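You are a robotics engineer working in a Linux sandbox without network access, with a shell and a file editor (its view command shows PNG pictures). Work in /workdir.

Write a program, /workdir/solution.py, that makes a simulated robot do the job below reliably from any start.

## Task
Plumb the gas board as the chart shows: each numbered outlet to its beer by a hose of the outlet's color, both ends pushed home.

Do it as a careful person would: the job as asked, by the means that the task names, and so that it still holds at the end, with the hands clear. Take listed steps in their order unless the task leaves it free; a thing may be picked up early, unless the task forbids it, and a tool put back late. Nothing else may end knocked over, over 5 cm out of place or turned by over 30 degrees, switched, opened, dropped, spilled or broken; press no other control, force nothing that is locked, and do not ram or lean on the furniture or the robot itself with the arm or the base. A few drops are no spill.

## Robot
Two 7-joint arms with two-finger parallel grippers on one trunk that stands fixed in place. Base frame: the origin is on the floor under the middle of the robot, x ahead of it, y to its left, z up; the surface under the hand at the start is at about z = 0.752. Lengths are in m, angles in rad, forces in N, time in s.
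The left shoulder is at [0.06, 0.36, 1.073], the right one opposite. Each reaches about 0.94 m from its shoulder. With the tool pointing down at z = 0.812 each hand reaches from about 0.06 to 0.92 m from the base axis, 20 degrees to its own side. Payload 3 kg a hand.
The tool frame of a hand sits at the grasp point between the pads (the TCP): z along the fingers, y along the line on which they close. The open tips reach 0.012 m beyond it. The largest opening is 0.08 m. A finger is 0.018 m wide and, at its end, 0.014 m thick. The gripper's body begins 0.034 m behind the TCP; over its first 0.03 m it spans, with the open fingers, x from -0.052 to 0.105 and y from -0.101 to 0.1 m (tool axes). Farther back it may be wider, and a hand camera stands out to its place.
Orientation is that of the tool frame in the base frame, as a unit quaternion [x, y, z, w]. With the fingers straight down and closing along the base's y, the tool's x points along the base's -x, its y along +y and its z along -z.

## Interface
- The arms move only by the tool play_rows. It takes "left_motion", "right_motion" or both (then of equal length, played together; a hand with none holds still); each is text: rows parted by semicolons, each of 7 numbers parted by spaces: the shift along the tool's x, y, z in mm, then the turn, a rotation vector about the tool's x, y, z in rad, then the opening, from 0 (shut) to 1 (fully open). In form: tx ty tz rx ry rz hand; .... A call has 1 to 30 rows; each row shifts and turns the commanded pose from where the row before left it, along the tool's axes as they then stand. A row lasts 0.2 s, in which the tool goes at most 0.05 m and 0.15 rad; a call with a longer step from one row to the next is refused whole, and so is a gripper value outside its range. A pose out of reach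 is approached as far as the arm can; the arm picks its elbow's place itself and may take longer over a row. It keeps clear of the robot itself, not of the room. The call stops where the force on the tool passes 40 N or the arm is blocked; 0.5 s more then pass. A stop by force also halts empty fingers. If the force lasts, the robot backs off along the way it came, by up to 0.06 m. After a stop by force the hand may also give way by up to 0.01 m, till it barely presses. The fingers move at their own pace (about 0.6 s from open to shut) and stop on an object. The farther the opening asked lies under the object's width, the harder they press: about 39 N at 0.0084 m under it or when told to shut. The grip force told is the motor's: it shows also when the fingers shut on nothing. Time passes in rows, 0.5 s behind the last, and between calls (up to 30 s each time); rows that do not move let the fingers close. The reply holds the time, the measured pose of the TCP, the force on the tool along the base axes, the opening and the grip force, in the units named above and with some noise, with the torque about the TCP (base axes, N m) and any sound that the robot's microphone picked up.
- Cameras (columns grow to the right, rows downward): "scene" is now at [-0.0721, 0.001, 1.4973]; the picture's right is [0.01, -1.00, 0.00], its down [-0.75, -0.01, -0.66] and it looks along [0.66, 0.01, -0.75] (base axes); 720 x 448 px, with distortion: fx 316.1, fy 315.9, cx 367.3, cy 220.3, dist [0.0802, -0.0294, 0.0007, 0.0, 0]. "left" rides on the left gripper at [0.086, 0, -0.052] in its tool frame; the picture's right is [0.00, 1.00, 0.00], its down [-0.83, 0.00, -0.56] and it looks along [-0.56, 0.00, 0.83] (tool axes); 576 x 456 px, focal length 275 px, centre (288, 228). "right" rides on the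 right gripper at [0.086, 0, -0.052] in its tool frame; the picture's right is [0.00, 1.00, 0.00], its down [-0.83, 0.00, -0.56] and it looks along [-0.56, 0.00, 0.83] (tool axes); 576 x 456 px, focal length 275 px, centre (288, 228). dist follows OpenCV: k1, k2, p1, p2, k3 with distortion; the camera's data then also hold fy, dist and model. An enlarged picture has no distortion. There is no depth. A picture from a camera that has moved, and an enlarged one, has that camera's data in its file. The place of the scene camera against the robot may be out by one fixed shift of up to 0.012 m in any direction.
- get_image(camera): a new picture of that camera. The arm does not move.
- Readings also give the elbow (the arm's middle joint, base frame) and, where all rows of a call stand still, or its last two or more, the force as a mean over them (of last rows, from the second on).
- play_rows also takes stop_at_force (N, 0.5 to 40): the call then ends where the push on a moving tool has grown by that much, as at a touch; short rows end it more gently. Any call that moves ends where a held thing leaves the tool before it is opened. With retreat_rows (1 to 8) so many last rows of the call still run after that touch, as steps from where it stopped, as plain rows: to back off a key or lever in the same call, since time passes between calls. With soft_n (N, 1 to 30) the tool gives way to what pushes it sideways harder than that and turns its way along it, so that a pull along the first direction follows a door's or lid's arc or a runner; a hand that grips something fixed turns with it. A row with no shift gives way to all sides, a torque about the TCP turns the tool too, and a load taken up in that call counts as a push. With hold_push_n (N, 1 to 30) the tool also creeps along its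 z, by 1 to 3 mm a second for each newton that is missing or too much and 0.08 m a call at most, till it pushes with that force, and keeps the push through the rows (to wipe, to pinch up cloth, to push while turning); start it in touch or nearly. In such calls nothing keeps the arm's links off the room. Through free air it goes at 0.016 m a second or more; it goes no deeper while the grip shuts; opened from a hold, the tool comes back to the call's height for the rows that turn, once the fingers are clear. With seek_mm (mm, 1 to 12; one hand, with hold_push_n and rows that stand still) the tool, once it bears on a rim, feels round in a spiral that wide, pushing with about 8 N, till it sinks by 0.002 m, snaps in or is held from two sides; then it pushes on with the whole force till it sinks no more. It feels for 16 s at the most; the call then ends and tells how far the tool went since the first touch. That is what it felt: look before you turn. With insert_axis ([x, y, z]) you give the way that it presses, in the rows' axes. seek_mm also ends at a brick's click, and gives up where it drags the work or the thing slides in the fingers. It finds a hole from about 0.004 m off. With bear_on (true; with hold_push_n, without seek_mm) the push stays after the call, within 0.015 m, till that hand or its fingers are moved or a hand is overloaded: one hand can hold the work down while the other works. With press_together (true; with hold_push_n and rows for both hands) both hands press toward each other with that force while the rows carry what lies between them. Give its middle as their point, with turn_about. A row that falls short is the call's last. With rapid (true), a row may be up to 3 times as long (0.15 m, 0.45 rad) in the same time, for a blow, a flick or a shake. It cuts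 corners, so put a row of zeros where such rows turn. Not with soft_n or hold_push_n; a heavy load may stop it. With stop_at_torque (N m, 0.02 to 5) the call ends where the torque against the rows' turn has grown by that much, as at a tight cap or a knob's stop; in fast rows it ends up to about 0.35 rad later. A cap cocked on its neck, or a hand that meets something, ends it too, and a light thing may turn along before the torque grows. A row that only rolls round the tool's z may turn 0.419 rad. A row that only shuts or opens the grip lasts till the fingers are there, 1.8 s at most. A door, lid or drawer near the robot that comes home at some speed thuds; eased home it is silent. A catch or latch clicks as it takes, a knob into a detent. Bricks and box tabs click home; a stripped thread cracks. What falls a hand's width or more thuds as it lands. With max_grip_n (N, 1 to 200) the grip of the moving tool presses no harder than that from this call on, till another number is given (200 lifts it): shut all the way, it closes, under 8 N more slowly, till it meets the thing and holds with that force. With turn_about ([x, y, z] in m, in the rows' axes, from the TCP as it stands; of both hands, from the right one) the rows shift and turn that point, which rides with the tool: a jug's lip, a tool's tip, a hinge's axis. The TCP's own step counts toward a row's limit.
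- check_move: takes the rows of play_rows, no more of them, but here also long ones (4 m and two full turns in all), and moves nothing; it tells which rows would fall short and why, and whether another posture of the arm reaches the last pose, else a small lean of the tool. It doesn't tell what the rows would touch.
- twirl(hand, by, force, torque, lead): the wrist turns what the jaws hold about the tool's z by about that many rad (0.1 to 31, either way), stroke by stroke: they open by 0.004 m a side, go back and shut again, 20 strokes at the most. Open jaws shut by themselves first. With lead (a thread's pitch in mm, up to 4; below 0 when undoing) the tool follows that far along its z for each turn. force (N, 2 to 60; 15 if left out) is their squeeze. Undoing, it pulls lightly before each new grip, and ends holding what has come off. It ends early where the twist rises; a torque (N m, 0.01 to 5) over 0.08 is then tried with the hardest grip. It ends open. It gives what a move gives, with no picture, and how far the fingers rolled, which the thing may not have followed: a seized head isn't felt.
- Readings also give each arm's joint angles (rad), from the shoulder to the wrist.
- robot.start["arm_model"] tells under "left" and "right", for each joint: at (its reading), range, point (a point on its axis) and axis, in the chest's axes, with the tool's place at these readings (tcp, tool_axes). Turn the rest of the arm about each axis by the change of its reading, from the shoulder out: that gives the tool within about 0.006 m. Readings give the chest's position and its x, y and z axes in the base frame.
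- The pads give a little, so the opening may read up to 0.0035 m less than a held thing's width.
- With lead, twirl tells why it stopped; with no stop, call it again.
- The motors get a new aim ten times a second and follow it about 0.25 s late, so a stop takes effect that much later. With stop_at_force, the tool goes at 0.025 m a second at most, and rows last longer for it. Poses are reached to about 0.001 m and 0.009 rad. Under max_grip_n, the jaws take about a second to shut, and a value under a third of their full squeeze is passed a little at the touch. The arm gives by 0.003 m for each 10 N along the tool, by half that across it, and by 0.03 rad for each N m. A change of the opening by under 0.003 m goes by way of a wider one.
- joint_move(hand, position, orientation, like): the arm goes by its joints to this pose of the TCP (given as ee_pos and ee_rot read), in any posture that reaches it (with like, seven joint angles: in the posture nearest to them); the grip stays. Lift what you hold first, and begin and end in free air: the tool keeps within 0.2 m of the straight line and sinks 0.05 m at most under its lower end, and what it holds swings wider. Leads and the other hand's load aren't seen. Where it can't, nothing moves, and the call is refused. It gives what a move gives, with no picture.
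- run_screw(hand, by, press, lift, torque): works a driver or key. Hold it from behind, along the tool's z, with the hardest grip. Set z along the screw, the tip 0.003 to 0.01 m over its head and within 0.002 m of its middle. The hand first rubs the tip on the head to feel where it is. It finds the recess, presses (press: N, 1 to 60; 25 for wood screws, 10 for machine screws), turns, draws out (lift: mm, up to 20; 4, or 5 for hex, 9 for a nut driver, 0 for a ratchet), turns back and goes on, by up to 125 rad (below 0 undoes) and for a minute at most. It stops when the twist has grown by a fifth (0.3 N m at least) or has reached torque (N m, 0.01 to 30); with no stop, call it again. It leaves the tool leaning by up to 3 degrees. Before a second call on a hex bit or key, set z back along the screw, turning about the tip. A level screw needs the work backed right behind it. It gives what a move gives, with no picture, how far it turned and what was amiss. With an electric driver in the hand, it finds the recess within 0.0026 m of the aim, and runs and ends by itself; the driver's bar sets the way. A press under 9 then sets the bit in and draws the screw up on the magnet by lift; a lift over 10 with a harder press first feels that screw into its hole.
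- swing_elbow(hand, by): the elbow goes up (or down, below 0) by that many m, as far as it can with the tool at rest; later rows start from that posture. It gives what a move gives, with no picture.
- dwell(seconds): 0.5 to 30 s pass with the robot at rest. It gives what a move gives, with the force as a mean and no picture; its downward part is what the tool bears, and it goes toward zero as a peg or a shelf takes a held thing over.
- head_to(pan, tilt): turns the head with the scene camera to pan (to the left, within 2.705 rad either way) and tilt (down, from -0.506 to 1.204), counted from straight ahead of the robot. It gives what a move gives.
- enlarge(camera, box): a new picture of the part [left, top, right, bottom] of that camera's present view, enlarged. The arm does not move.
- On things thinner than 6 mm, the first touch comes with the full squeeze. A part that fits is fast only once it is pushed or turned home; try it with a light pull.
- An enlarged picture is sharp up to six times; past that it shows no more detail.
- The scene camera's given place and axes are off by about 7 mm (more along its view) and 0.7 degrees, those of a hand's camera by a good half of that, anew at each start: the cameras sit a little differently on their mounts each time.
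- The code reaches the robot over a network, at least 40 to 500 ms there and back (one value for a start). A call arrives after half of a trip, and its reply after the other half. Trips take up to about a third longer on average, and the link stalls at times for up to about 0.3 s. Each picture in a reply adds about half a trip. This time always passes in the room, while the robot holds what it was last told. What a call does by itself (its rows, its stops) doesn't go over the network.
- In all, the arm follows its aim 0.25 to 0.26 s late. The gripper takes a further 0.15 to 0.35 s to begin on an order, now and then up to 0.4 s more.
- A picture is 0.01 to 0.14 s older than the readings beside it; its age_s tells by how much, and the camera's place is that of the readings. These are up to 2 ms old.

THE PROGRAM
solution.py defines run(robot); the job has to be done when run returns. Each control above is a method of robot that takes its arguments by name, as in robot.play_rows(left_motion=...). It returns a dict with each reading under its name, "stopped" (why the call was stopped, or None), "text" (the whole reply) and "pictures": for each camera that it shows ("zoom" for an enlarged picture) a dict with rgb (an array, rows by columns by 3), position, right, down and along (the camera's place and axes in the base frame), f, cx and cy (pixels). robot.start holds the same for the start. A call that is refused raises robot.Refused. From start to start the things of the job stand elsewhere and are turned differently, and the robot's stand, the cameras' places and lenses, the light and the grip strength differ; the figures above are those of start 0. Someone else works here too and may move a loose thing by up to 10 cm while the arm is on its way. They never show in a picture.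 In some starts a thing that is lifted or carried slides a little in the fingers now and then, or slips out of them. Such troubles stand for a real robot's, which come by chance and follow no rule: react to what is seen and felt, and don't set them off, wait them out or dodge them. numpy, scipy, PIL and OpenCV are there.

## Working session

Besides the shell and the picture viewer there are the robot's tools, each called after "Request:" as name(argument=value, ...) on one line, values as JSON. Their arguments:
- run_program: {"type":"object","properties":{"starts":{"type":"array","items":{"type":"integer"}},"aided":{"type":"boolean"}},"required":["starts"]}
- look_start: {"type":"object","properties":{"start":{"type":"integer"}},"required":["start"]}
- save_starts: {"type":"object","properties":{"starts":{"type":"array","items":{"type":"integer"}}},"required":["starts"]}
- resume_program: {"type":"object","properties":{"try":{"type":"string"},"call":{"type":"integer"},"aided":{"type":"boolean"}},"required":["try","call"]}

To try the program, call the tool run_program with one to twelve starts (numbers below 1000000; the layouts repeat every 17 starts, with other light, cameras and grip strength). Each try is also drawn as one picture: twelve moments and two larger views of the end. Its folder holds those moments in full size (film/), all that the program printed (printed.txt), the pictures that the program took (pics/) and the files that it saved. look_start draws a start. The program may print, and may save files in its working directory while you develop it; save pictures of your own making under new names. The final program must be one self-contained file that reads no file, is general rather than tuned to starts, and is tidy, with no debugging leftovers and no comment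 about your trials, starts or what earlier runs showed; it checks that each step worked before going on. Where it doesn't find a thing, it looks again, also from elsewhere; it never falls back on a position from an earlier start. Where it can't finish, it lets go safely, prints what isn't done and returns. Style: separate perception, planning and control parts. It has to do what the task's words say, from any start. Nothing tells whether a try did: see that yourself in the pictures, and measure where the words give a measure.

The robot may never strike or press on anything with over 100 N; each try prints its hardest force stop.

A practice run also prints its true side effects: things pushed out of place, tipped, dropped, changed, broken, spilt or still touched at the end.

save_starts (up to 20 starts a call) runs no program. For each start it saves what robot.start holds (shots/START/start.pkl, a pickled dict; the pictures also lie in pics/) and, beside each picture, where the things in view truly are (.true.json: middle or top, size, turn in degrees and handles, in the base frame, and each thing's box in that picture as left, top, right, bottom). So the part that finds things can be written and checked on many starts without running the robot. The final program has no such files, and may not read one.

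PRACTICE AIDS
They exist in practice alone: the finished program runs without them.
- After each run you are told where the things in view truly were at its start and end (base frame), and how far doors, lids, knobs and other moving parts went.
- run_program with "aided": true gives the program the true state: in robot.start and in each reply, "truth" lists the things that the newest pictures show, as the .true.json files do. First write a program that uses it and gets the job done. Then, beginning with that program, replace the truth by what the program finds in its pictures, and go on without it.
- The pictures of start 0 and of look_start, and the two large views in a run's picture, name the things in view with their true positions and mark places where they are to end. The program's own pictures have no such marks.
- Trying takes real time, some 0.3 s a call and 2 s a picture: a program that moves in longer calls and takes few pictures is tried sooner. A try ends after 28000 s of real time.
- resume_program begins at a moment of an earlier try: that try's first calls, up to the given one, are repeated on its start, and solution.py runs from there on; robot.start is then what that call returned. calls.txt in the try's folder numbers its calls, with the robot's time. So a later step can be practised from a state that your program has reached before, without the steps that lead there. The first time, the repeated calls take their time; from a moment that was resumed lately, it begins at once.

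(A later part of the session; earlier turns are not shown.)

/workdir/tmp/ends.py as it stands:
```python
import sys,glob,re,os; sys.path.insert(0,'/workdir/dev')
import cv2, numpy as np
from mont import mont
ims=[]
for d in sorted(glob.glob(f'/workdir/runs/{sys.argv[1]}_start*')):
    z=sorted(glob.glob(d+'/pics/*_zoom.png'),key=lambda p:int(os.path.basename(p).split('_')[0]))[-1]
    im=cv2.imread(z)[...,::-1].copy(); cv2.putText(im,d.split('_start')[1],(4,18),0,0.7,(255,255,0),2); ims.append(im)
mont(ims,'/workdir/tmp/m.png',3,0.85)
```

View /workdir/tmp/m.png

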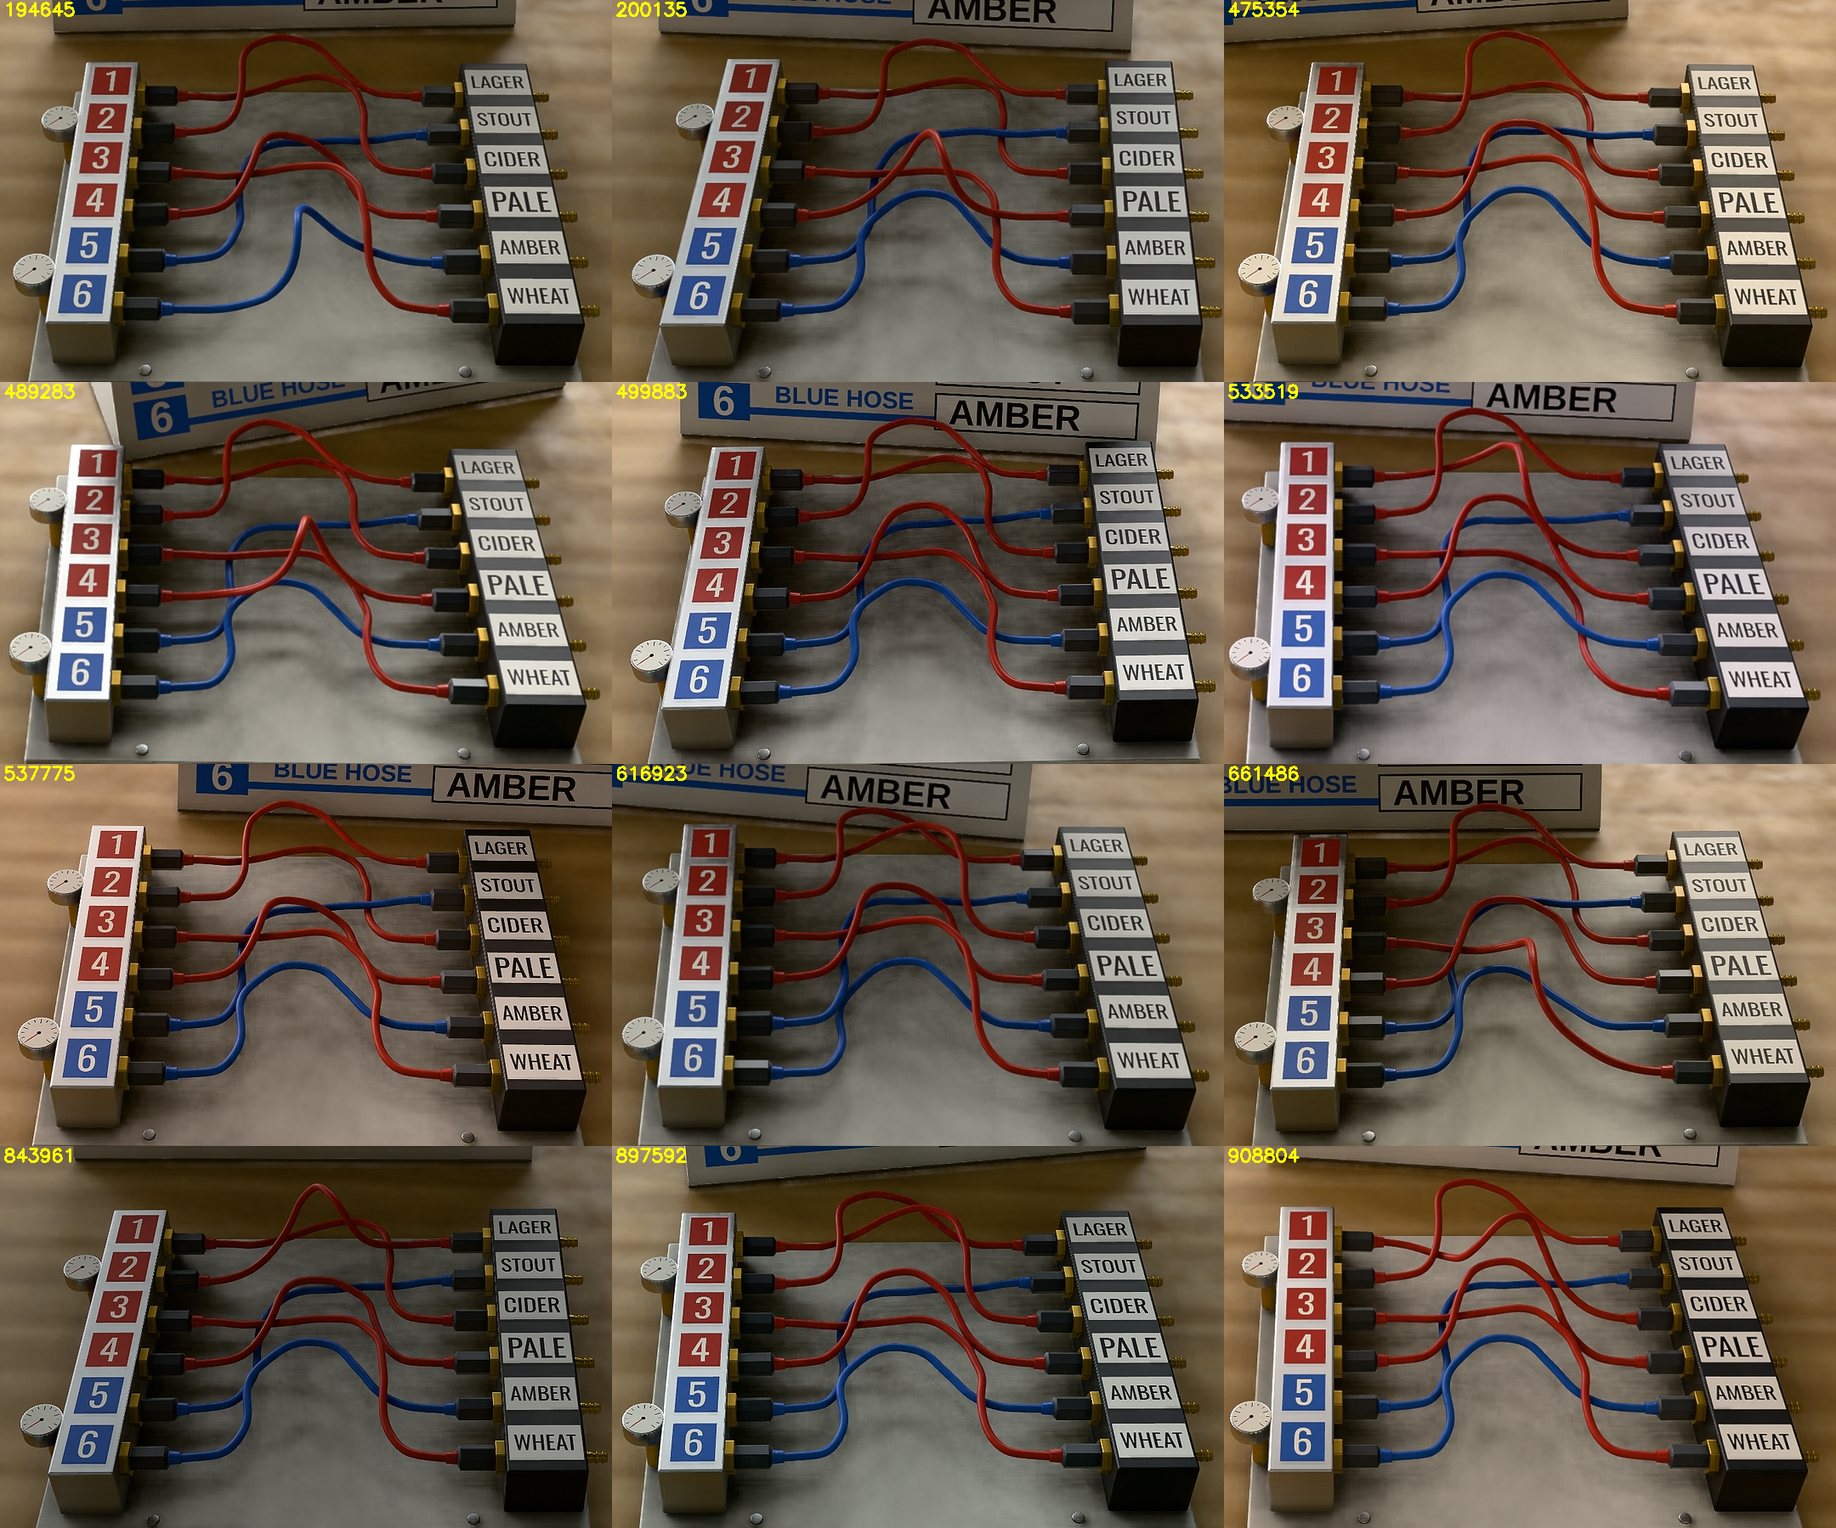

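Request:
run_program(starts=[587964,970109,474783,899490,820170,12345,333333,707071,250013,58321,640002,131313], aided=false)

```text
start 587964: the program ran to its end; ended at 637 s after 442 calls; force stops 0; side effects: none; picture: runs/025_start587964/film.png
truly, at the start (base frame, m): red gas hose middle [0.501, 0.341, 0.744]; red hose plug middle [0.469, 0.251, 0.748], turned -179.0 degrees; red hose plug middle [0.537, 0.252, 0.748], turned -179.0 degrees; red gas hose middle [0.583, -0.414, 0.744]; red hose plug middle [0.581, -0.318, 0.748], turned -20.0 degrees; red hose plug middle [0.645, -0.341, 0.748], turned -20.0 degrees; red gas hose middle [0.769, 0.352, 0.744]; red hose plug middle [0.7, 0.285, 0.748], turned 155.0 degrees; red hose plug middle [0.762, 0.256, 0.748], turned 155.0 degrees; red gas hose middle [0.738, -0.379, 0.744]; red hose plug middle [0.734, -0.283, 0.748], turned -19.0 degrees; red hose plug middle [0.798, -0.305, 0.748], turned -19.0 degrees; blue gas hose middle [0.615, 0.307, 0.744]; blue hose plug middle [0.58, 0.218, 0.748], turned 179.0 degrees; blue hose plug middle [0.648, 0.217, 0.748], turned 179.0 degrees; blue gas hose middle [0.48, -0.44, 0.744]
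truly, at the end (base frame, m): red gas hose middle [0.705, -0.044, 0.779]; red hose plug middle [0.72, 0.086, 0.782], turned 0.0 degrees; red hose plug middle [0.632, -0.145, 0.782], turned -180.0 degrees; red gas hose middle [0.735, -0.022, 0.789]; red hose plug middle [0.72, -0.145, 0.782], turned 180.0 degrees; red hose plug middle [0.676, 0.086, 0.782], turned 1.0 degrees; red gas hose middle [0.627, -0.029, 0.789]; red hose plug middle [0.588, 0.086, 0.782], turned 0.0 degrees; red hose plug middle [0.588, -0.145, 0.782], turned 180.0 degrees; red gas hose middle [0.588, -0.045, 0.783]; red hose plug middle [0.5, -0.144, 0.782], turned 179.0 degrees; red hose plug middle [0.632, 0.086, 0.782], turned 0.0 degrees; blue gas hose middle [0.559, -0.021, 0.782]; blue hose plug middle [0.5, 0.085, 0.782], turned 1.0 degrees; blue hose plug middle [0.544, -0.145, 0.782], turned 180.0 degrees; blue gas hose middle [0.632, -0.014, 0.775]
All lines are plumbed as the chart shows.

start 970109: the program ran to its end; ended at 648 s after 422 calls; force stops 0; side effects: none; picture: runs/025_start970109/film.png
truly, at the start (base frame, m): red gas hose middle [0.519, 0.352, 0.744]; red hose plug middle [0.459, 0.277, 0.748], turned 162.0 degrees; red hose plug middle [0.524, 0.256, 0.748], turned 162.0 degrees; red gas hose middle [0.619, -0.403, 0.744]; red hose plug middle [0.587, -0.312, 0.748], turned -2.0 degrees; red hose plug middle [0.655, -0.314, 0.748], turned -1.0 degrees; red gas hose middle [0.709, 0.314, 0.744]; red hose plug middle [0.686, 0.221, 0.748], turned -174.0 degrees; red hose plug middle [0.753, 0.229, 0.748], turned -173.0 degrees; red gas hose middle [0.717, -0.368, 0.744]; red hose plug middle [0.7, -0.274, 0.748], turned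 -11.0 degrees; red hose plug middle [0.767, -0.286, 0.748], turned -11.0 degrees; blue gas hose middle [0.62, 0.378, 0.744]; blue hose plug middle [0.599, 0.285, 0.748], turned -172.0 degrees; blue hose plug middle [0.666, 0.294, 0.748], turned -172.0 degrees; blue gas hose middle [0.476, -0.367, 0.744]
truly, at the end (base frame, m): red gas hose middle [0.706, -0.044, 0.783]; red hose plug middle [0.72, 0.086, 0.782], turned 0.0 degrees; red hose plug middle [0.632, -0.145, 0.782], turned 180.0 degrees; red gas hose middle [0.735, -0.02, 0.783]; red hose plug middle [0.72, -0.145, 0.782], turned 179.0 degrees; red hose plug middle [0.676, 0.086, 0.782], turned 0.0 degrees; red gas hose middle [0.587, -0.045, 0.783]; red hose plug middle [0.632, 0.085, 0.782], turned 0.0 degrees; red hose plug middle [0.5, -0.145, 0.782], turned 179.0 degrees; red gas hose middle [0.592, -0.031, 0.808]; red hose plug middle [0.588, 0.086, 0.782], turned -180.0 degrees; red hose plug middle [0.588, -0.145, 0.782], turned -180.0 degrees; blue gas hose middle [0.559, -0.02, 0.782]; blue hose plug middle [0.5, 0.086, 0.782], turned 1.0 degrees; blue hose plug middle [0.544, -0.145, 0.782], turned 180.0 degrees; blue gas hose middle [0.631, -0.014, 0.776]
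All lines are plumbed as the chart shows.

start 474783: the program ran to its end; ended at 656 s after 426 calls; force stops 0; side effects: none; picture: runs/025_start474783/film.png
truly, at the start (base frame, m): red gas hose middle [0.57, 0.361, 0.744]; red hose plug middle [0.502, 0.293, 0.748], turned 156.0 degrees; red hose plug middle [0.564, 0.265, 0.748], turned 156.0 degrees; red gas hose middle [0.641, -0.351, 0.744]; red hose plug middle [0.625, -0.256, 0.748], turned -11.0 degrees; red hose plug middle [0.692, -0.269, 0.748], turned -11.0 degrees; red gas hose middle [0.799, 0.357, 0.744]; red hose plug middle [0.747, 0.277, 0.748], turned 168.0 degrees; red hose plug middle [0.813, 0.263, 0.748], turned 168.0 degrees; red gas hose middle [0.796, -0.326, 0.744]; red hose plug middle [0.762, -0.236, 0.748], turned 0.0 degrees; red hose plug middle [0.83, -0.236, 0.748], turned 0.0 degrees; blue gas hose middle [0.685, 0.422, 0.744]; blue hose plug middle [0.624, 0.349, 0.748], turned 161.0 degrees; blue hose plug middle [0.688, 0.327, 0.748], turned 161.0 degrees; blue gas hose middle [0.551, -0.314, 0.744]
truly, at the end (base frame, m): red gas hose middle [0.756, 0.006, 0.787]; red hose plug middle [0.77, 0.136, 0.782], turned 0.0 degrees; red hose plug middle [0.682, -0.095, 0.782], turned 180.0 degrees; red gas hose middle [0.785, 0.03, 0.784]; red hose plug middle [0.77, -0.095, 0.782], turned 179.0 degrees; red hose plug middle [0.726, 0.136, 0.782], turned 0.0 degrees; red gas hose middle [0.637, 0.005, 0.784]; red hose plug middle [0.682, 0.136, 0.782], turned 0.0 degrees; red hose plug middle [0.55, -0.095, 0.782], turned 180.0 degrees; red gas hose middle [0.677, 0.02, 0.782]; red hose plug middle [0.638, -0.095, 0.782], turned 180.0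 degrees; red hose plug middle [0.638, 0.136, 0.782], turned 0.0 degrees; blue gas hose middle [0.609, 0.03, 0.783]; blue hose plug middle [0.55, 0.136, 0.782], turned 0.0 degrees; blue hose plug middle [0.594, -0.095, 0.782], turned 180.0 degrees; blue gas hose middle [0.681, 0.036, 0.776]
All lines are plumbed as the chart shows.

start 899490: the program ran to its end; ended at 659 s after 450 calls; force stops 0; side effects: none; picture: runs/025_start899490/film.png
truly, at the start (base frame, m): red gas hose middle [0.534, 0.259, 0.744]; red hose plug middle [0.497, 0.171, 0.748], turned 178.0 degrees; red hose plug middle [0.565, 0.169, 0.748], turned 178.0 degrees; red gas hose middle [0.664, -0.486, 0.744]; red hose plug middle [0.631, -0.396, 0.748], turned -1.0 degrees; red hose plug middle [0.699, -0.396, 0.748], turned 0.0 degrees; red gas hose middle [0.741, 0.268, 0.744]; red hose plug middle [0.74, 0.172, 0.748], turned -160.0 degrees; red hose plug middle [0.803, 0.196, 0.748], turned -160.0 degrees; red gas hose middle [0.817, -0.437, 0.744]; red hose plug middle [0.744, -0.376, 0.748], turned 29.0 degrees; red hose plug middle [0.803, -0.343, 0.748], turned 29.0 degrees; blue gas hose middle [0.653, 0.267, 0.744]; blue hose plug middle [0.623, 0.176, 0.748], turned -177.0 degrees; blue hose plug middle [0.691, 0.179, 0.748], turned -178.0 degrees; blue gas hose middle [0.591, -0.418, 0.744]
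truly, at the end (base frame, m): red gas hose middle [0.753, -0.093, 0.796]; red hose plug middle [0.77, 0.035, 0.782], turned 1.0 degrees; red hose plug middle [0.682, -0.195, 0.782], turned 180.0 degrees; red gas hose middle [0.783, -0.071, 0.793]; red hose plug middle [0.77, -0.195, 0.782], turned 180.0 degrees; red hose plug middle [0.726, 0.036, 0.782], turned 0.0 degrees; red gas hose middle [0.677, -0.08, 0.789]; red hose plug middle [0.638, 0.035, 0.782], turned 1.0 degrees; red hose plug middle [0.638, -0.195, 0.782], turned -180.0 degrees; red gas hose middle [0.638, -0.096, 0.786]; red hose plug middle [0.55, -0.195, 0.782], turned 179.0 degrees; red hose plug middle [0.682, 0.036, 0.782], turned 0.0 degrees; blue gas hose middle [0.609, -0.07, 0.779]; blue hose plug middle [0.55, 0.035, 0.782], turned 1.0 degrees; blue hose plug middle [0.594, -0.195, 0.782], turned 180.0 degrees; blue gas hose middle [0.677, -0.066, 0.776]
All lines are plumbed as the chart shows.

start 820170: the program ran to its end; ended at 670 s after 432 calls; force stops 0; side effects: none; picture: runs/025_start820170/film.png
truly, at the start (base frame, m): red gas hose middle [0.58, 0.414, 0.744]; red hose plug middle [0.517, 0.343, 0.748], turned 159.0 degrees; red hose plug middle [0.58, 0.318, 0.748], turned 159.0 degrees; red gas hose middle [0.677, -0.339, 0.744]; red hose plug middle [0.628, -0.257, 0.748], turned 10.0 degrees; red hose plug middle [0.695, -0.245, 0.748], turned 10.0 degrees; red gas hose middle [0.811, 0.407, 0.744]; red hose plug middle [0.766, 0.323, 0.748], turned 172.0 degrees; red hose plug middle [0.833, 0.314, 0.748], turned 172.0 degrees; red gas hose middle [0.858, -0.316, 0.744]; red hose plug middle [0.777, -0.265, 0.748], turned 37.0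 degrees; red hose plug middle [0.832, -0.224, 0.748], turned 37.0 degrees; blue gas hose middle [0.717, 0.392, 0.744]; blue hose plug middle [0.651, 0.322, 0.748], turned 158.0 degrees; blue hose plug middle [0.714, 0.296, 0.748], turned 158.0 degrees; blue gas hose middle [0.551, -0.372, 0.744]
truly, at the end (base frame, m): red gas hose middle [0.756, 0.005, 0.779]; red hose plug middle [0.77, 0.135, 0.782], turned 0.0 degrees; red hose plug middle [0.682, -0.095, 0.782], turned 180.0 degrees; red gas hose middle [0.786, 0.028, 0.786]; red hose plug middle [0.77, -0.095, 0.782], turned 179.0 degrees; red hose plug middle [0.726, 0.135, 0.782], turned 1.0 degrees; red gas hose middle [0.637, 0.004, 0.785]; red hose plug middle [0.682, 0.135, 0.782], turned 0.0 degrees; red hose plug middle [0.55, -0.095, 0.782], turned 179.0 degrees; red gas hose middle [0.677, 0.02, 0.782]; red hose plug middle [0.638, -0.095, 0.782], turned 180.0 degrees; red hose plug middle [0.638, 0.135, 0.782], turned 1.0 degrees; blue gas hose middle [0.609, 0.03, 0.784]; blue hose plug middle [0.55, 0.135, 0.782], turned 0.0 degrees; blue hose plug middle [0.594, -0.095, 0.782], turned -180.0 degrees; blue gas hose middle [0.681, 0.036, 0.776]
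All lines are plumbed as the chart shows.

start 12345: the program ran to its end; ended at 672 s after 433 calls; force stops 0; side effects: none; picture: runs/025_start12345/film.png
truly, at the start (base frame, m): red gas hose middle [0.534, 0.259, 0.744]; red hose plug middle [0.497, 0.171, 0.748], turned 178.0 degrees; red hose plug middle [0.565, 0.169, 0.748], turned 178.0 degrees; red gas hose middle [0.664, -0.486, 0.744]; red hose plug middle [0.631, -0.396, 0.748], turned -1.0 degrees; red hose plug middle [0.699, -0.397, 0.748], turned 0.0 degrees; red gas hose middle [0.741, 0.268, 0.744]; red hose plug middle [0.74, 0.172, 0.748], turned -160.0 degrees; red hose plug middle [0.803, 0.195, 0.748], turned -160.0 degrees; red gas hose middle [0.817, -0.438, 0.744]; red hose plug middle [0.744, -0.376, 0.748], turned 29.0 degrees; red hose plug middle [0.803, -0.343, 0.748], turned 29.0 degrees; blue gas hose middle [0.653, 0.266, 0.744]; blue hose plug middle [0.623, 0.176, 0.748], turned -177.0 degrees; blue hose plug middle [0.691, 0.179, 0.748], turned -178.0 degrees; blue gas hose middle [0.591, -0.418, 0.744]
truly, at the end (base frame, m): red gas hose middle [0.756, -0.094, 0.79]; red hose plug middle [0.77, 0.035, 0.782], turned 0.0 degrees; red hose plug middle [0.682, -0.195, 0.782], turned 178.0 degrees; red gas hose middle [0.784, -0.071, 0.79]; red hose plug middle [0.77, -0.195, 0.782], turned 180.0 degrees; red hose plug middle [0.726, 0.035, 0.782], turned 1.0 degrees; red gas hose middle [0.647, -0.086, 0.801]; red hose plug middle [0.638, -0.195, 0.782], turned 0.0 degrees; red hose plug middle [0.638, 0.035, 0.782], turned -1.0 degrees; red gas hose middle [0.637, -0.097, 0.784]; red hose plug middle [0.55, -0.195, 0.782], turned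 180.0 degrees; red hose plug middle [0.682, 0.035, 0.782], turned 0.0 degrees; blue gas hose middle [0.576, -0.079, 0.801]; blue hose plug middle [0.594, -0.195, 0.782], turned 0.0 degrees; blue hose plug middle [0.55, 0.035, 0.782], turned 0.0 degrees; blue gas hose middle [0.676, -0.066, 0.776]
All lines are plumbed as the chart shows.

start 333333: the program ran to its end; ended at 824 s after 481 calls; force stops 0; side effects: none; picture: runs/025_start333333/film.png
truly, at the start (base frame, m): red gas hose middle [0.513, 0.322, 0.744]; red hose plug middle [0.466, 0.239, 0.748], turned 172.0 degrees; red hose plug middle [0.533, 0.229, 0.748], turned 171.0 degrees; red gas hose middle [0.568, -0.422, 0.744]; red hose plug middle [0.592, -0.329, 0.748], turned -35.0 degrees; red hose plug middle [0.647, -0.368, 0.748], turned -35.0 degrees; red gas hose middle [0.808, 0.346, 0.744]; red hose plug middle [0.766, 0.26, 0.748], turned 174.0 degrees; red hose plug middle [0.833, 0.254, 0.748], turned 174.0 degrees; red gas hose middle [0.702, -0.426, 0.744]; red hose plug middle [0.711, -0.331, 0.748], turned -26.0 degrees; red hose plug middle [0.772, -0.361, 0.748], turned -26.0 degrees; blue gas hose middle [0.642, 0.376, 0.744]; blue hose plug middle [0.609, 0.287, 0.748], turned -180.0 degrees; blue hose plug middle [0.677, 0.287, 0.748], turned 180.0 degrees; blue gas hose middle [0.495, -0.375, 0.744]
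truly, at the end (base frame, m): red gas hose middle [0.705, -0.044, 0.774]; red hose plug middle [0.72, 0.086, 0.782], turned 0.0 degrees; red hose plug middle [0.632, -0.145, 0.782], turned 180.0 degrees; red gas hose middle [0.734, -0.021, 0.785]; red hose plug middle [0.72, -0.145, 0.782], turned 180.0 degrees; red hose plug middle [0.676, 0.086, 0.782], turned 0.0 degrees; red gas hose middle [0.588, -0.045, 0.78]; red hose plug middle [0.632, 0.086, 0.782], turned 0.0 degrees; red hose plug middle [0.5, -0.145, 0.782], turned 179.0 degrees; red gas hose middle [0.587, -0.03, 0.806]; red hose plug middle [0.588, -0.145, 0.782], turned 180.0 degrees; red hose plug middle [0.588, 0.086, 0.782], turned -180.0 degrees; blue gas hose middle [0.559, -0.02, 0.782]; blue hose plug middle [0.5, 0.086, 0.782], turned 0.0 degrees; blue hose plug middle [0.544, -0.145, 0.782], turned 179.0 degrees; blue gas hose middle [0.632, -0.014, 0.776]
Setback: the hanging plug wasn't taken well
All lines are plumbed as the chart shows.

start 707071: the program ran to its end; ended at 669 s after 427 calls; force stops 0; side effects: none; picture: runs/025_start707071/film.png
truly, at the start (base frame, m): red gas hose middle [0.57, 0.361, 0.744]; red hose plug middle [0.502, 0.293, 0.748], turned 156.0 degrees; red hose plug middle [0.564, 0.265, 0.748], turned 156.0 degrees; red gas hose middle [0.641, -0.351, 0.744]; red hose plug middle [0.625, -0.256, 0.748], turned -11.0 degrees; red hose plug middle [0.692, -0.269, 0.748], turned -11.0 degrees; red gas hose middle [0.799, 0.357, 0.744]; red hose plug middle [0.747, 0.277, 0.748], turned 168.0 degrees; red hose plug middle [0.813, 0.263, 0.748], turned 168.0 degrees; red gas hose middle [0.796, -0.326, 0.744]; red hose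 plug middle [0.762, -0.236, 0.748], turned 0.0 degrees; red hose plug middle [0.83, -0.236, 0.748], turned 0.0 degrees; blue gas hose middle [0.685, 0.422, 0.744]; blue hose plug middle [0.624, 0.349, 0.748], turned 161.0 degrees; blue hose plug middle [0.688, 0.327, 0.748], turned 161.0 degrees; blue gas hose middle [0.551, -0.314, 0.744]
truly, at the end (base frame, m): red gas hose middle [0.756, 0.006, 0.784]; red hose plug middle [0.77, 0.136, 0.782], turned 0.0 degrees; red hose plug middle [0.682, -0.095, 0.782], turned 180.0 degrees; red gas hose middle [0.784, 0.03, 0.784]; red hose plug middle [0.77, -0.095, 0.782], turned 180.0 degrees; red hose plug middle [0.726, 0.136, 0.782], turned 0.0 degrees; red gas hose middle [0.637, 0.005, 0.783]; red hose plug middle [0.682, 0.136, 0.782], turned 0.0 degrees; red hose plug middle [0.55, -0.095, 0.782], turned 180.0 degrees; red gas hose middle [0.677, 0.02, 0.783]; red hose plug middle [0.638, -0.095, 0.782], turned 179.0 degrees; red hose plug middle [0.638, 0.136, 0.782], turned 0.0 degrees; blue gas hose middle [0.609, 0.03, 0.783]; blue hose plug middle [0.55, 0.135, 0.782], turned 1.0 degrees; blue hose plug middle [0.594, -0.095, 0.782], turned 180.0 degrees; blue gas hose middle [0.682, 0.036, 0.776]
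All lines are plumbed as the chart shows.

start 250013: the program ran to its end; ended at 694 s after 429 calls; force stops 0; side effects: none; picture: runs/025_start250013/film.png
truly, at the start (base frame, m): red gas hose middle [0.503, 0.465, 0.744]; red hose plug middle [0.458, 0.381, 0.748], turned 173.0 degrees; red hose plug middle [0.526, 0.372, 0.748], turned 173.0 degrees; red gas hose middle [0.601, -0.329, 0.744]; red hose plug middle [0.573, -0.238, 0.748], turned -4.0 degrees; red hose plug middle [0.641, -0.242, 0.748], turned -4.0 degrees; red gas hose middle [0.759, 0.401, 0.744]; red hose plug middle [0.698, 0.328, 0.748], turned 161.0 degrees; red hose plug middle [0.762, 0.306, 0.748], turned 161.0 degrees; red gas hose middle [0.716, -0.338, 0.744]; red hose plug middle [0.701, -0.244, 0.748], turned -11.0 degrees; red hose plug middle [0.767, -0.257, 0.748], turned -11.0 degrees; blue gas hose middle [0.599, 0.439, 0.744]; blue hose plug middle [0.582, 0.345, 0.748], turned -169.0 degrees; blue hose plug middle [0.649, 0.357, 0.748], turned -170.0 degrees; blue gas hose middle [0.489, -0.337, 0.744]
truly, at the end (base frame, m): red gas hose middle [0.706, 0.055, 0.778]; red hose plug middle [0.72, 0.185, 0.782], turned 0.0 degrees; red hose plug middle [0.632, -0.045, 0.782], turned 180.0 degrees; red gas hose middle [0.735, 0.079, 0.785]; red hose plug middle [0.72, -0.045, 0.782], turned 180.0 degrees; red hose plug middle [0.676, 0.185, 0.782], turned 0.0 degrees; red gas hose middle [0.587, 0.055, 0.787]; red hose plug middle [0.632, 0.185, 0.782], turned 0.0 degrees; red hose plug middle [0.5, -0.045, 0.782], turned 179.0 degrees; red gas hose middle [0.627, 0.07, 0.782]; red hose plug middle [0.588, -0.045, 0.782], turned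 180.0 degrees; red hose plug middle [0.588, 0.185, 0.782], turned 0.0 degrees; blue gas hose middle [0.559, 0.08, 0.786]; blue hose plug middle [0.5, 0.185, 0.782], turned 0.0 degrees; blue hose plug middle [0.544, -0.045, 0.782], turned 179.0 degrees; blue gas hose middle [0.631, 0.086, 0.777]
All lines are plumbed as the chart shows.

start 58321: the program ran to its end; ended at 693 s after 428 calls; force stops 0; side effects: none; picture: runs/025_start58321/film.png
truly, at the start (base frame, m): red gas hose middle [0.503, 0.465, 0.744]; red hose plug middle [0.458, 0.381, 0.748], turned 173.0 degrees; red hose plug middle [0.526, 0.372, 0.748], turned 173.0 degrees; red gas hose middle [0.601, -0.329, 0.744]; red hose plug middle [0.573, -0.238, 0.748], turned -4.0 degrees; red hose plug middle [0.641, -0.242, 0.748], turned -4.0 degrees; red gas hose middle [0.759, 0.401, 0.744]; red hose plug middle [0.698, 0.328, 0.748], turned 161.0 degrees; red hose plug middle [0.762, 0.306, 0.748], turned 161.0 degrees; red gas hose middle [0.716, -0.338, 0.744]; red hose plug middle [0.701, -0.244, 0.748], turned -11.0 degrees; red hose plug middle [0.767, -0.257, 0.748], turned -11.0 degrees; blue gas hose middle [0.599, 0.439, 0.744]; blue hose plug middle [0.582, 0.345, 0.748], turned -169.0 degrees; blue hose plug middle [0.649, 0.357, 0.748], turned -170.0 degrees; blue gas hose middle [0.489, -0.337, 0.744]
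truly, at the end (base frame, m): red gas hose middle [0.706, 0.055, 0.775]; red hose plug middle [0.72, 0.185, 0.782], turned 0.0 degrees; red hose plug middle [0.632, -0.045, 0.782], turned 179.0 degrees; red gas hose middle [0.735, 0.079, 0.781]; red hose plug middle [0.72, -0.045, 0.782], turned 180.0 degrees; red hose plug middle [0.676, 0.185, 0.782], turned 0.0 degrees; red gas hose middle [0.588, 0.055, 0.784]; red hose plug middle [0.632, 0.185, 0.782], turned 0.0 degrees; red hose plug middle [0.5, -0.045, 0.782], turned 179.0 degrees; red gas hose middle [0.627, 0.069, 0.785]; red hose plug middle [0.588, -0.045, 0.782], turned 180.0 degrees; red hose plug middle [0.588, 0.185, 0.782], turned 0.0 degrees; blue gas hose middle [0.559, 0.079, 0.783]; blue hose plug middle [0.5, 0.185, 0.782], turned 0.0 degrees; blue hose plug middle [0.544, -0.045, 0.782], turned 180.0 degrees; blue gas hose middle [0.632, 0.086, 0.778]
All lines are plumbed as the chart shows.

start 640002: the program ran to its end; ended at 769 s after 432 calls; force stops 0; side effects: none; picture: runs/025_start640002/film.png
truly, at the start (base frame, m): red gas hose middle [0.534, 0.259, 0.744]; red hose plug middle [0.497, 0.171, 0.748], turned 178.0 degrees; red hose plug middle [0.565, 0.169, 0.748], turned 178.0 degrees; red gas hose middle [0.664, -0.486, 0.744]; red hose plug middle [0.631, -0.396, 0.748], turned -1.0 degrees; red hose plug middle [0.699, -0.397, 0.748], turned 0.0 degrees; red gas hose middle [0.741, 0.268, 0.744]; red hose plug middle [0.74, 0.172, 0.748], turned -160.0 degrees; red hose plug middle [0.803, 0.195, 0.748], turned -160.0 degrees; red gas hose middle [0.817, -0.438, 0.744]; red hose plug middle [0.744, -0.376, 0.748], turned 29.0 degrees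; red hose plug middle [0.803, -0.343, 0.748], turned 29.0 degrees; blue gas hose middle [0.653, 0.266, 0.744]; blue hose plug middle [0.623, 0.176, 0.748], turned -177.0 degrees; blue hose plug middle [0.691, 0.179, 0.748], turned -178.0 degrees; blue gas hose middle [0.591, -0.418, 0.744]
truly, at the end (base frame, m): red gas hose middle [0.756, -0.095, 0.782]; red hose plug middle [0.77, 0.035, 0.782], turned 1.0 degrees; red hose plug middle [0.682, -0.195, 0.782], turned 180.0 degrees; red gas hose middle [0.755, -0.079, 0.806]; red hose plug middle [0.726, 0.035, 0.782], turned -180.0 degrees; red hose plug middle [0.77, -0.195, 0.782], turned -179.0 degrees; red gas hose middle [0.677, -0.08, 0.791]; red hose plug middle [0.638, 0.035, 0.782], turned 1.0 degrees; red hose plug middle [0.638, -0.195, 0.782], turned 180.0 degrees; red gas hose middle [0.637, -0.096, 0.783]; red hose plug middle [0.55, -0.195, 0.782], turned 180.0 degrees; red hose plug middle [0.682, 0.035, 0.783], turned 0.0 degrees; blue gas hose middle [0.683, -0.064, 0.78]; blue hose plug middle [0.595, 0.035, 0.782], turned 2.0 degrees; blue hose plug middle [0.726, -0.195, 0.783], turned -179.0 degrees; blue gas hose middle [0.604, -0.072, 0.777]
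All lines are plumbed as the chart shows.

start 131313: the program ran to its end; ended at 686 s after 428 calls; force stops 0; side effects: none; picture: runs/025_start131313/film.png
truly, at the start (base frame, m): red gas hose middle [0.58, 0.414, 0.744]; red hose plug middle [0.517, 0.343, 0.748], turned 159.0 degrees; red hose plug middle [0.58, 0.318, 0.748], turned 159.0 degrees; red gas hose middle [0.677, -0.339, 0.744]; red hose plug middle [0.628, -0.257, 0.748], turned 10.0 degrees; red hose plug middle [0.695, -0.245, 0.748], turned 10.0 degrees; red gas hose middle [0.811, 0.407, 0.744]; red hose plug middle [0.766, 0.323, 0.748], turned 172.0 degrees; red hose plug middle [0.833, 0.314, 0.748], turned 172.0 degrees; red gas hose middle [0.858, -0.316, 0.744]; red hose plug middle [0.777, -0.265, 0.748], turned 37.0 degrees; red hose plug middle [0.832, -0.224, 0.748], turned 37.0 degrees; blue gas hose middle [0.717, 0.392, 0.744]; blue hose plug middle [0.651, 0.322, 0.748], turned 158.0 degrees; blue hose plug middle [0.714, 0.296, 0.748], turned 158.0 degrees; blue gas hose middle [0.551, -0.372, 0.744]
truly, at the end (base frame, m): red gas hose middle [0.756, 0.005, 0.785]; red hose plug middle [0.77, 0.135, 0.782], turned 0.0 degrees; red hose plug middle [0.682, -0.095, 0.782], turned 179.0 degrees; red gas hose middle [0.785, 0.029, 0.783]; red hose plug middle [0.77, -0.095, 0.782], turned 180.0 degrees; red hose plug middle [0.726, 0.135, 0.782], turned 1.0 degrees; red gas hose middle [0.677, 0.02, 0.789]; red hose plug middle [0.638, 0.135, 0.782], turned 1.0 degrees; red hose plug middle [0.638, -0.095, 0.782], turned -180.0 degrees; red gas hose middle [0.638, 0.004, 0.783]; red hose plug middle [0.55, -0.095, 0.782], turned 180.0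 degrees; red hose plug middle [0.682, 0.135, 0.782], turned 0.0 degrees; blue gas hose middle [0.609, 0.03, 0.782]; blue hose plug middle [0.55, 0.135, 0.782], turned 1.0 degrees; blue hose plug middle [0.594, -0.095, 0.782], turned 180.0 degrees; blue gas hose middle [0.682, 0.036, 0.776]
All lines are plumbed as the chart shows.
```

```bash
cd /workdir && python3 tmp/ends.py 025 && cmp solution.py dev/core.py && for d in runs/024_* runs/025_*; do cmp -s solution.py $d/solution.py || echo "differs: $d"; done; ls -d runs/024_* runs/025_* | wc -l; grep -H -v "All lines are plumbed" runs/02[45]_*/printed.txt; grep -c "All lines are plumbed" runs/02[45]_*/printed.txt | cut -d: -f2 | sort | uniq -c; grep -il "thud" runs/02[45]_*/calls.txt; head -5 runs/024_start616923/calls.txt | cut -c1-200; python3 tmp/lint.py; grep -n "open(\|pickle\|truth" solution.py
```

```text
24
runs/024_start537775/printed.txt:Setback: the hanging plug wasn't taken well
runs/024_start616923/printed.txt:Setback: the plug has slid in the fingers
runs/024_start616923/printed.txt:Setback: the hanging plug wasn't taken well
runs/025_start333333/printed.txt:Setback: the hanging plug wasn't taken well
     24 1
1 2.8 s play_rows
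2 4.1 s head_to
3 4.2 s get_image
4 4.3 s enlarge
5 7.6 s enlarge
unused globals ['run']
unused methods []
unused attrs set()
```

View /workdir/runs/025_start333333/film.png

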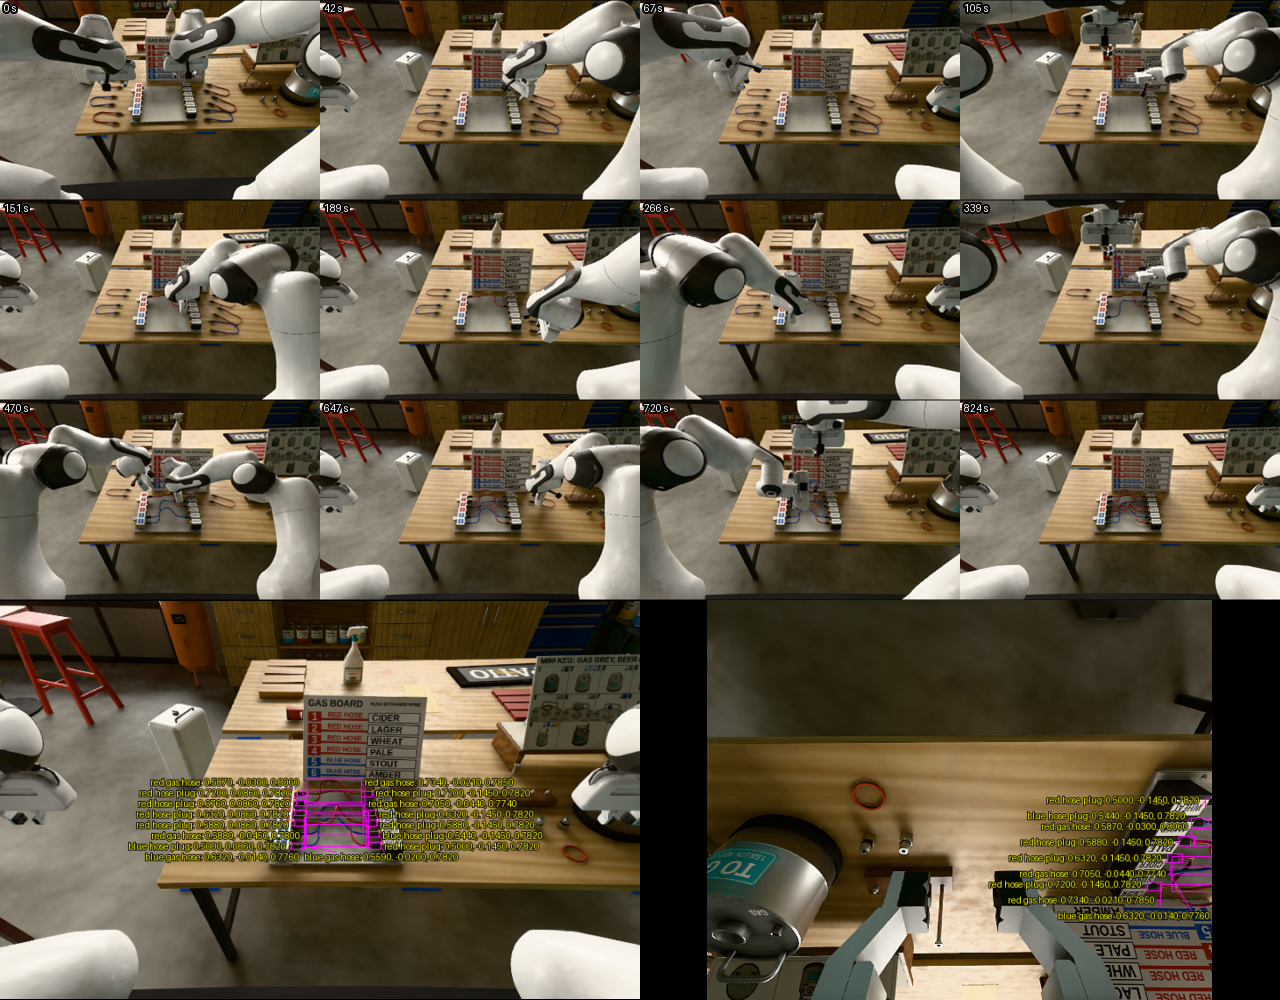

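View /workdir/tmp/m.png

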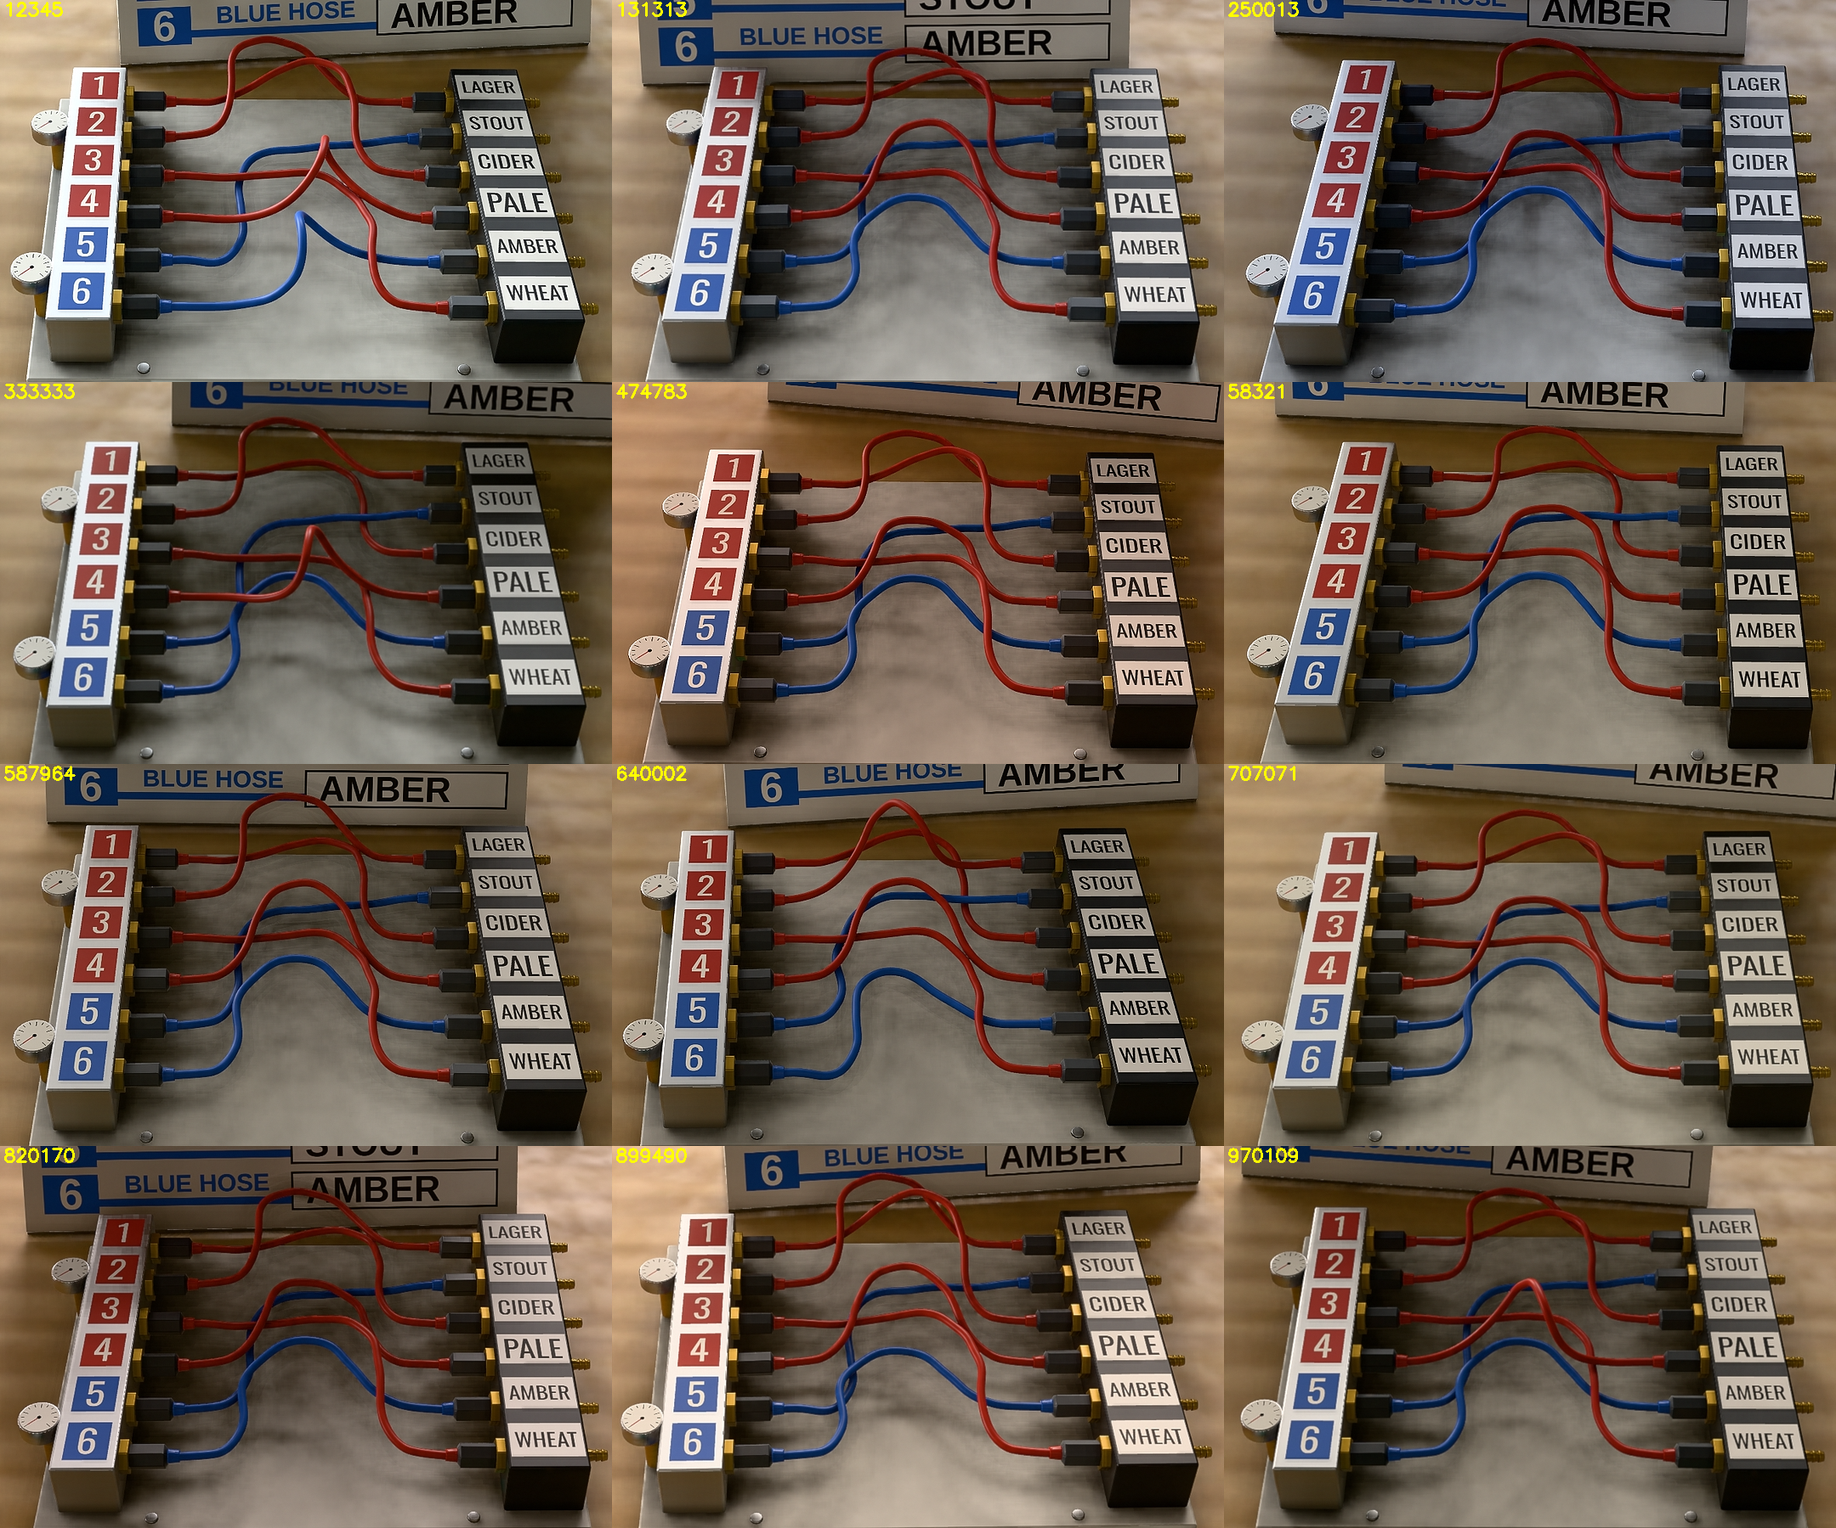

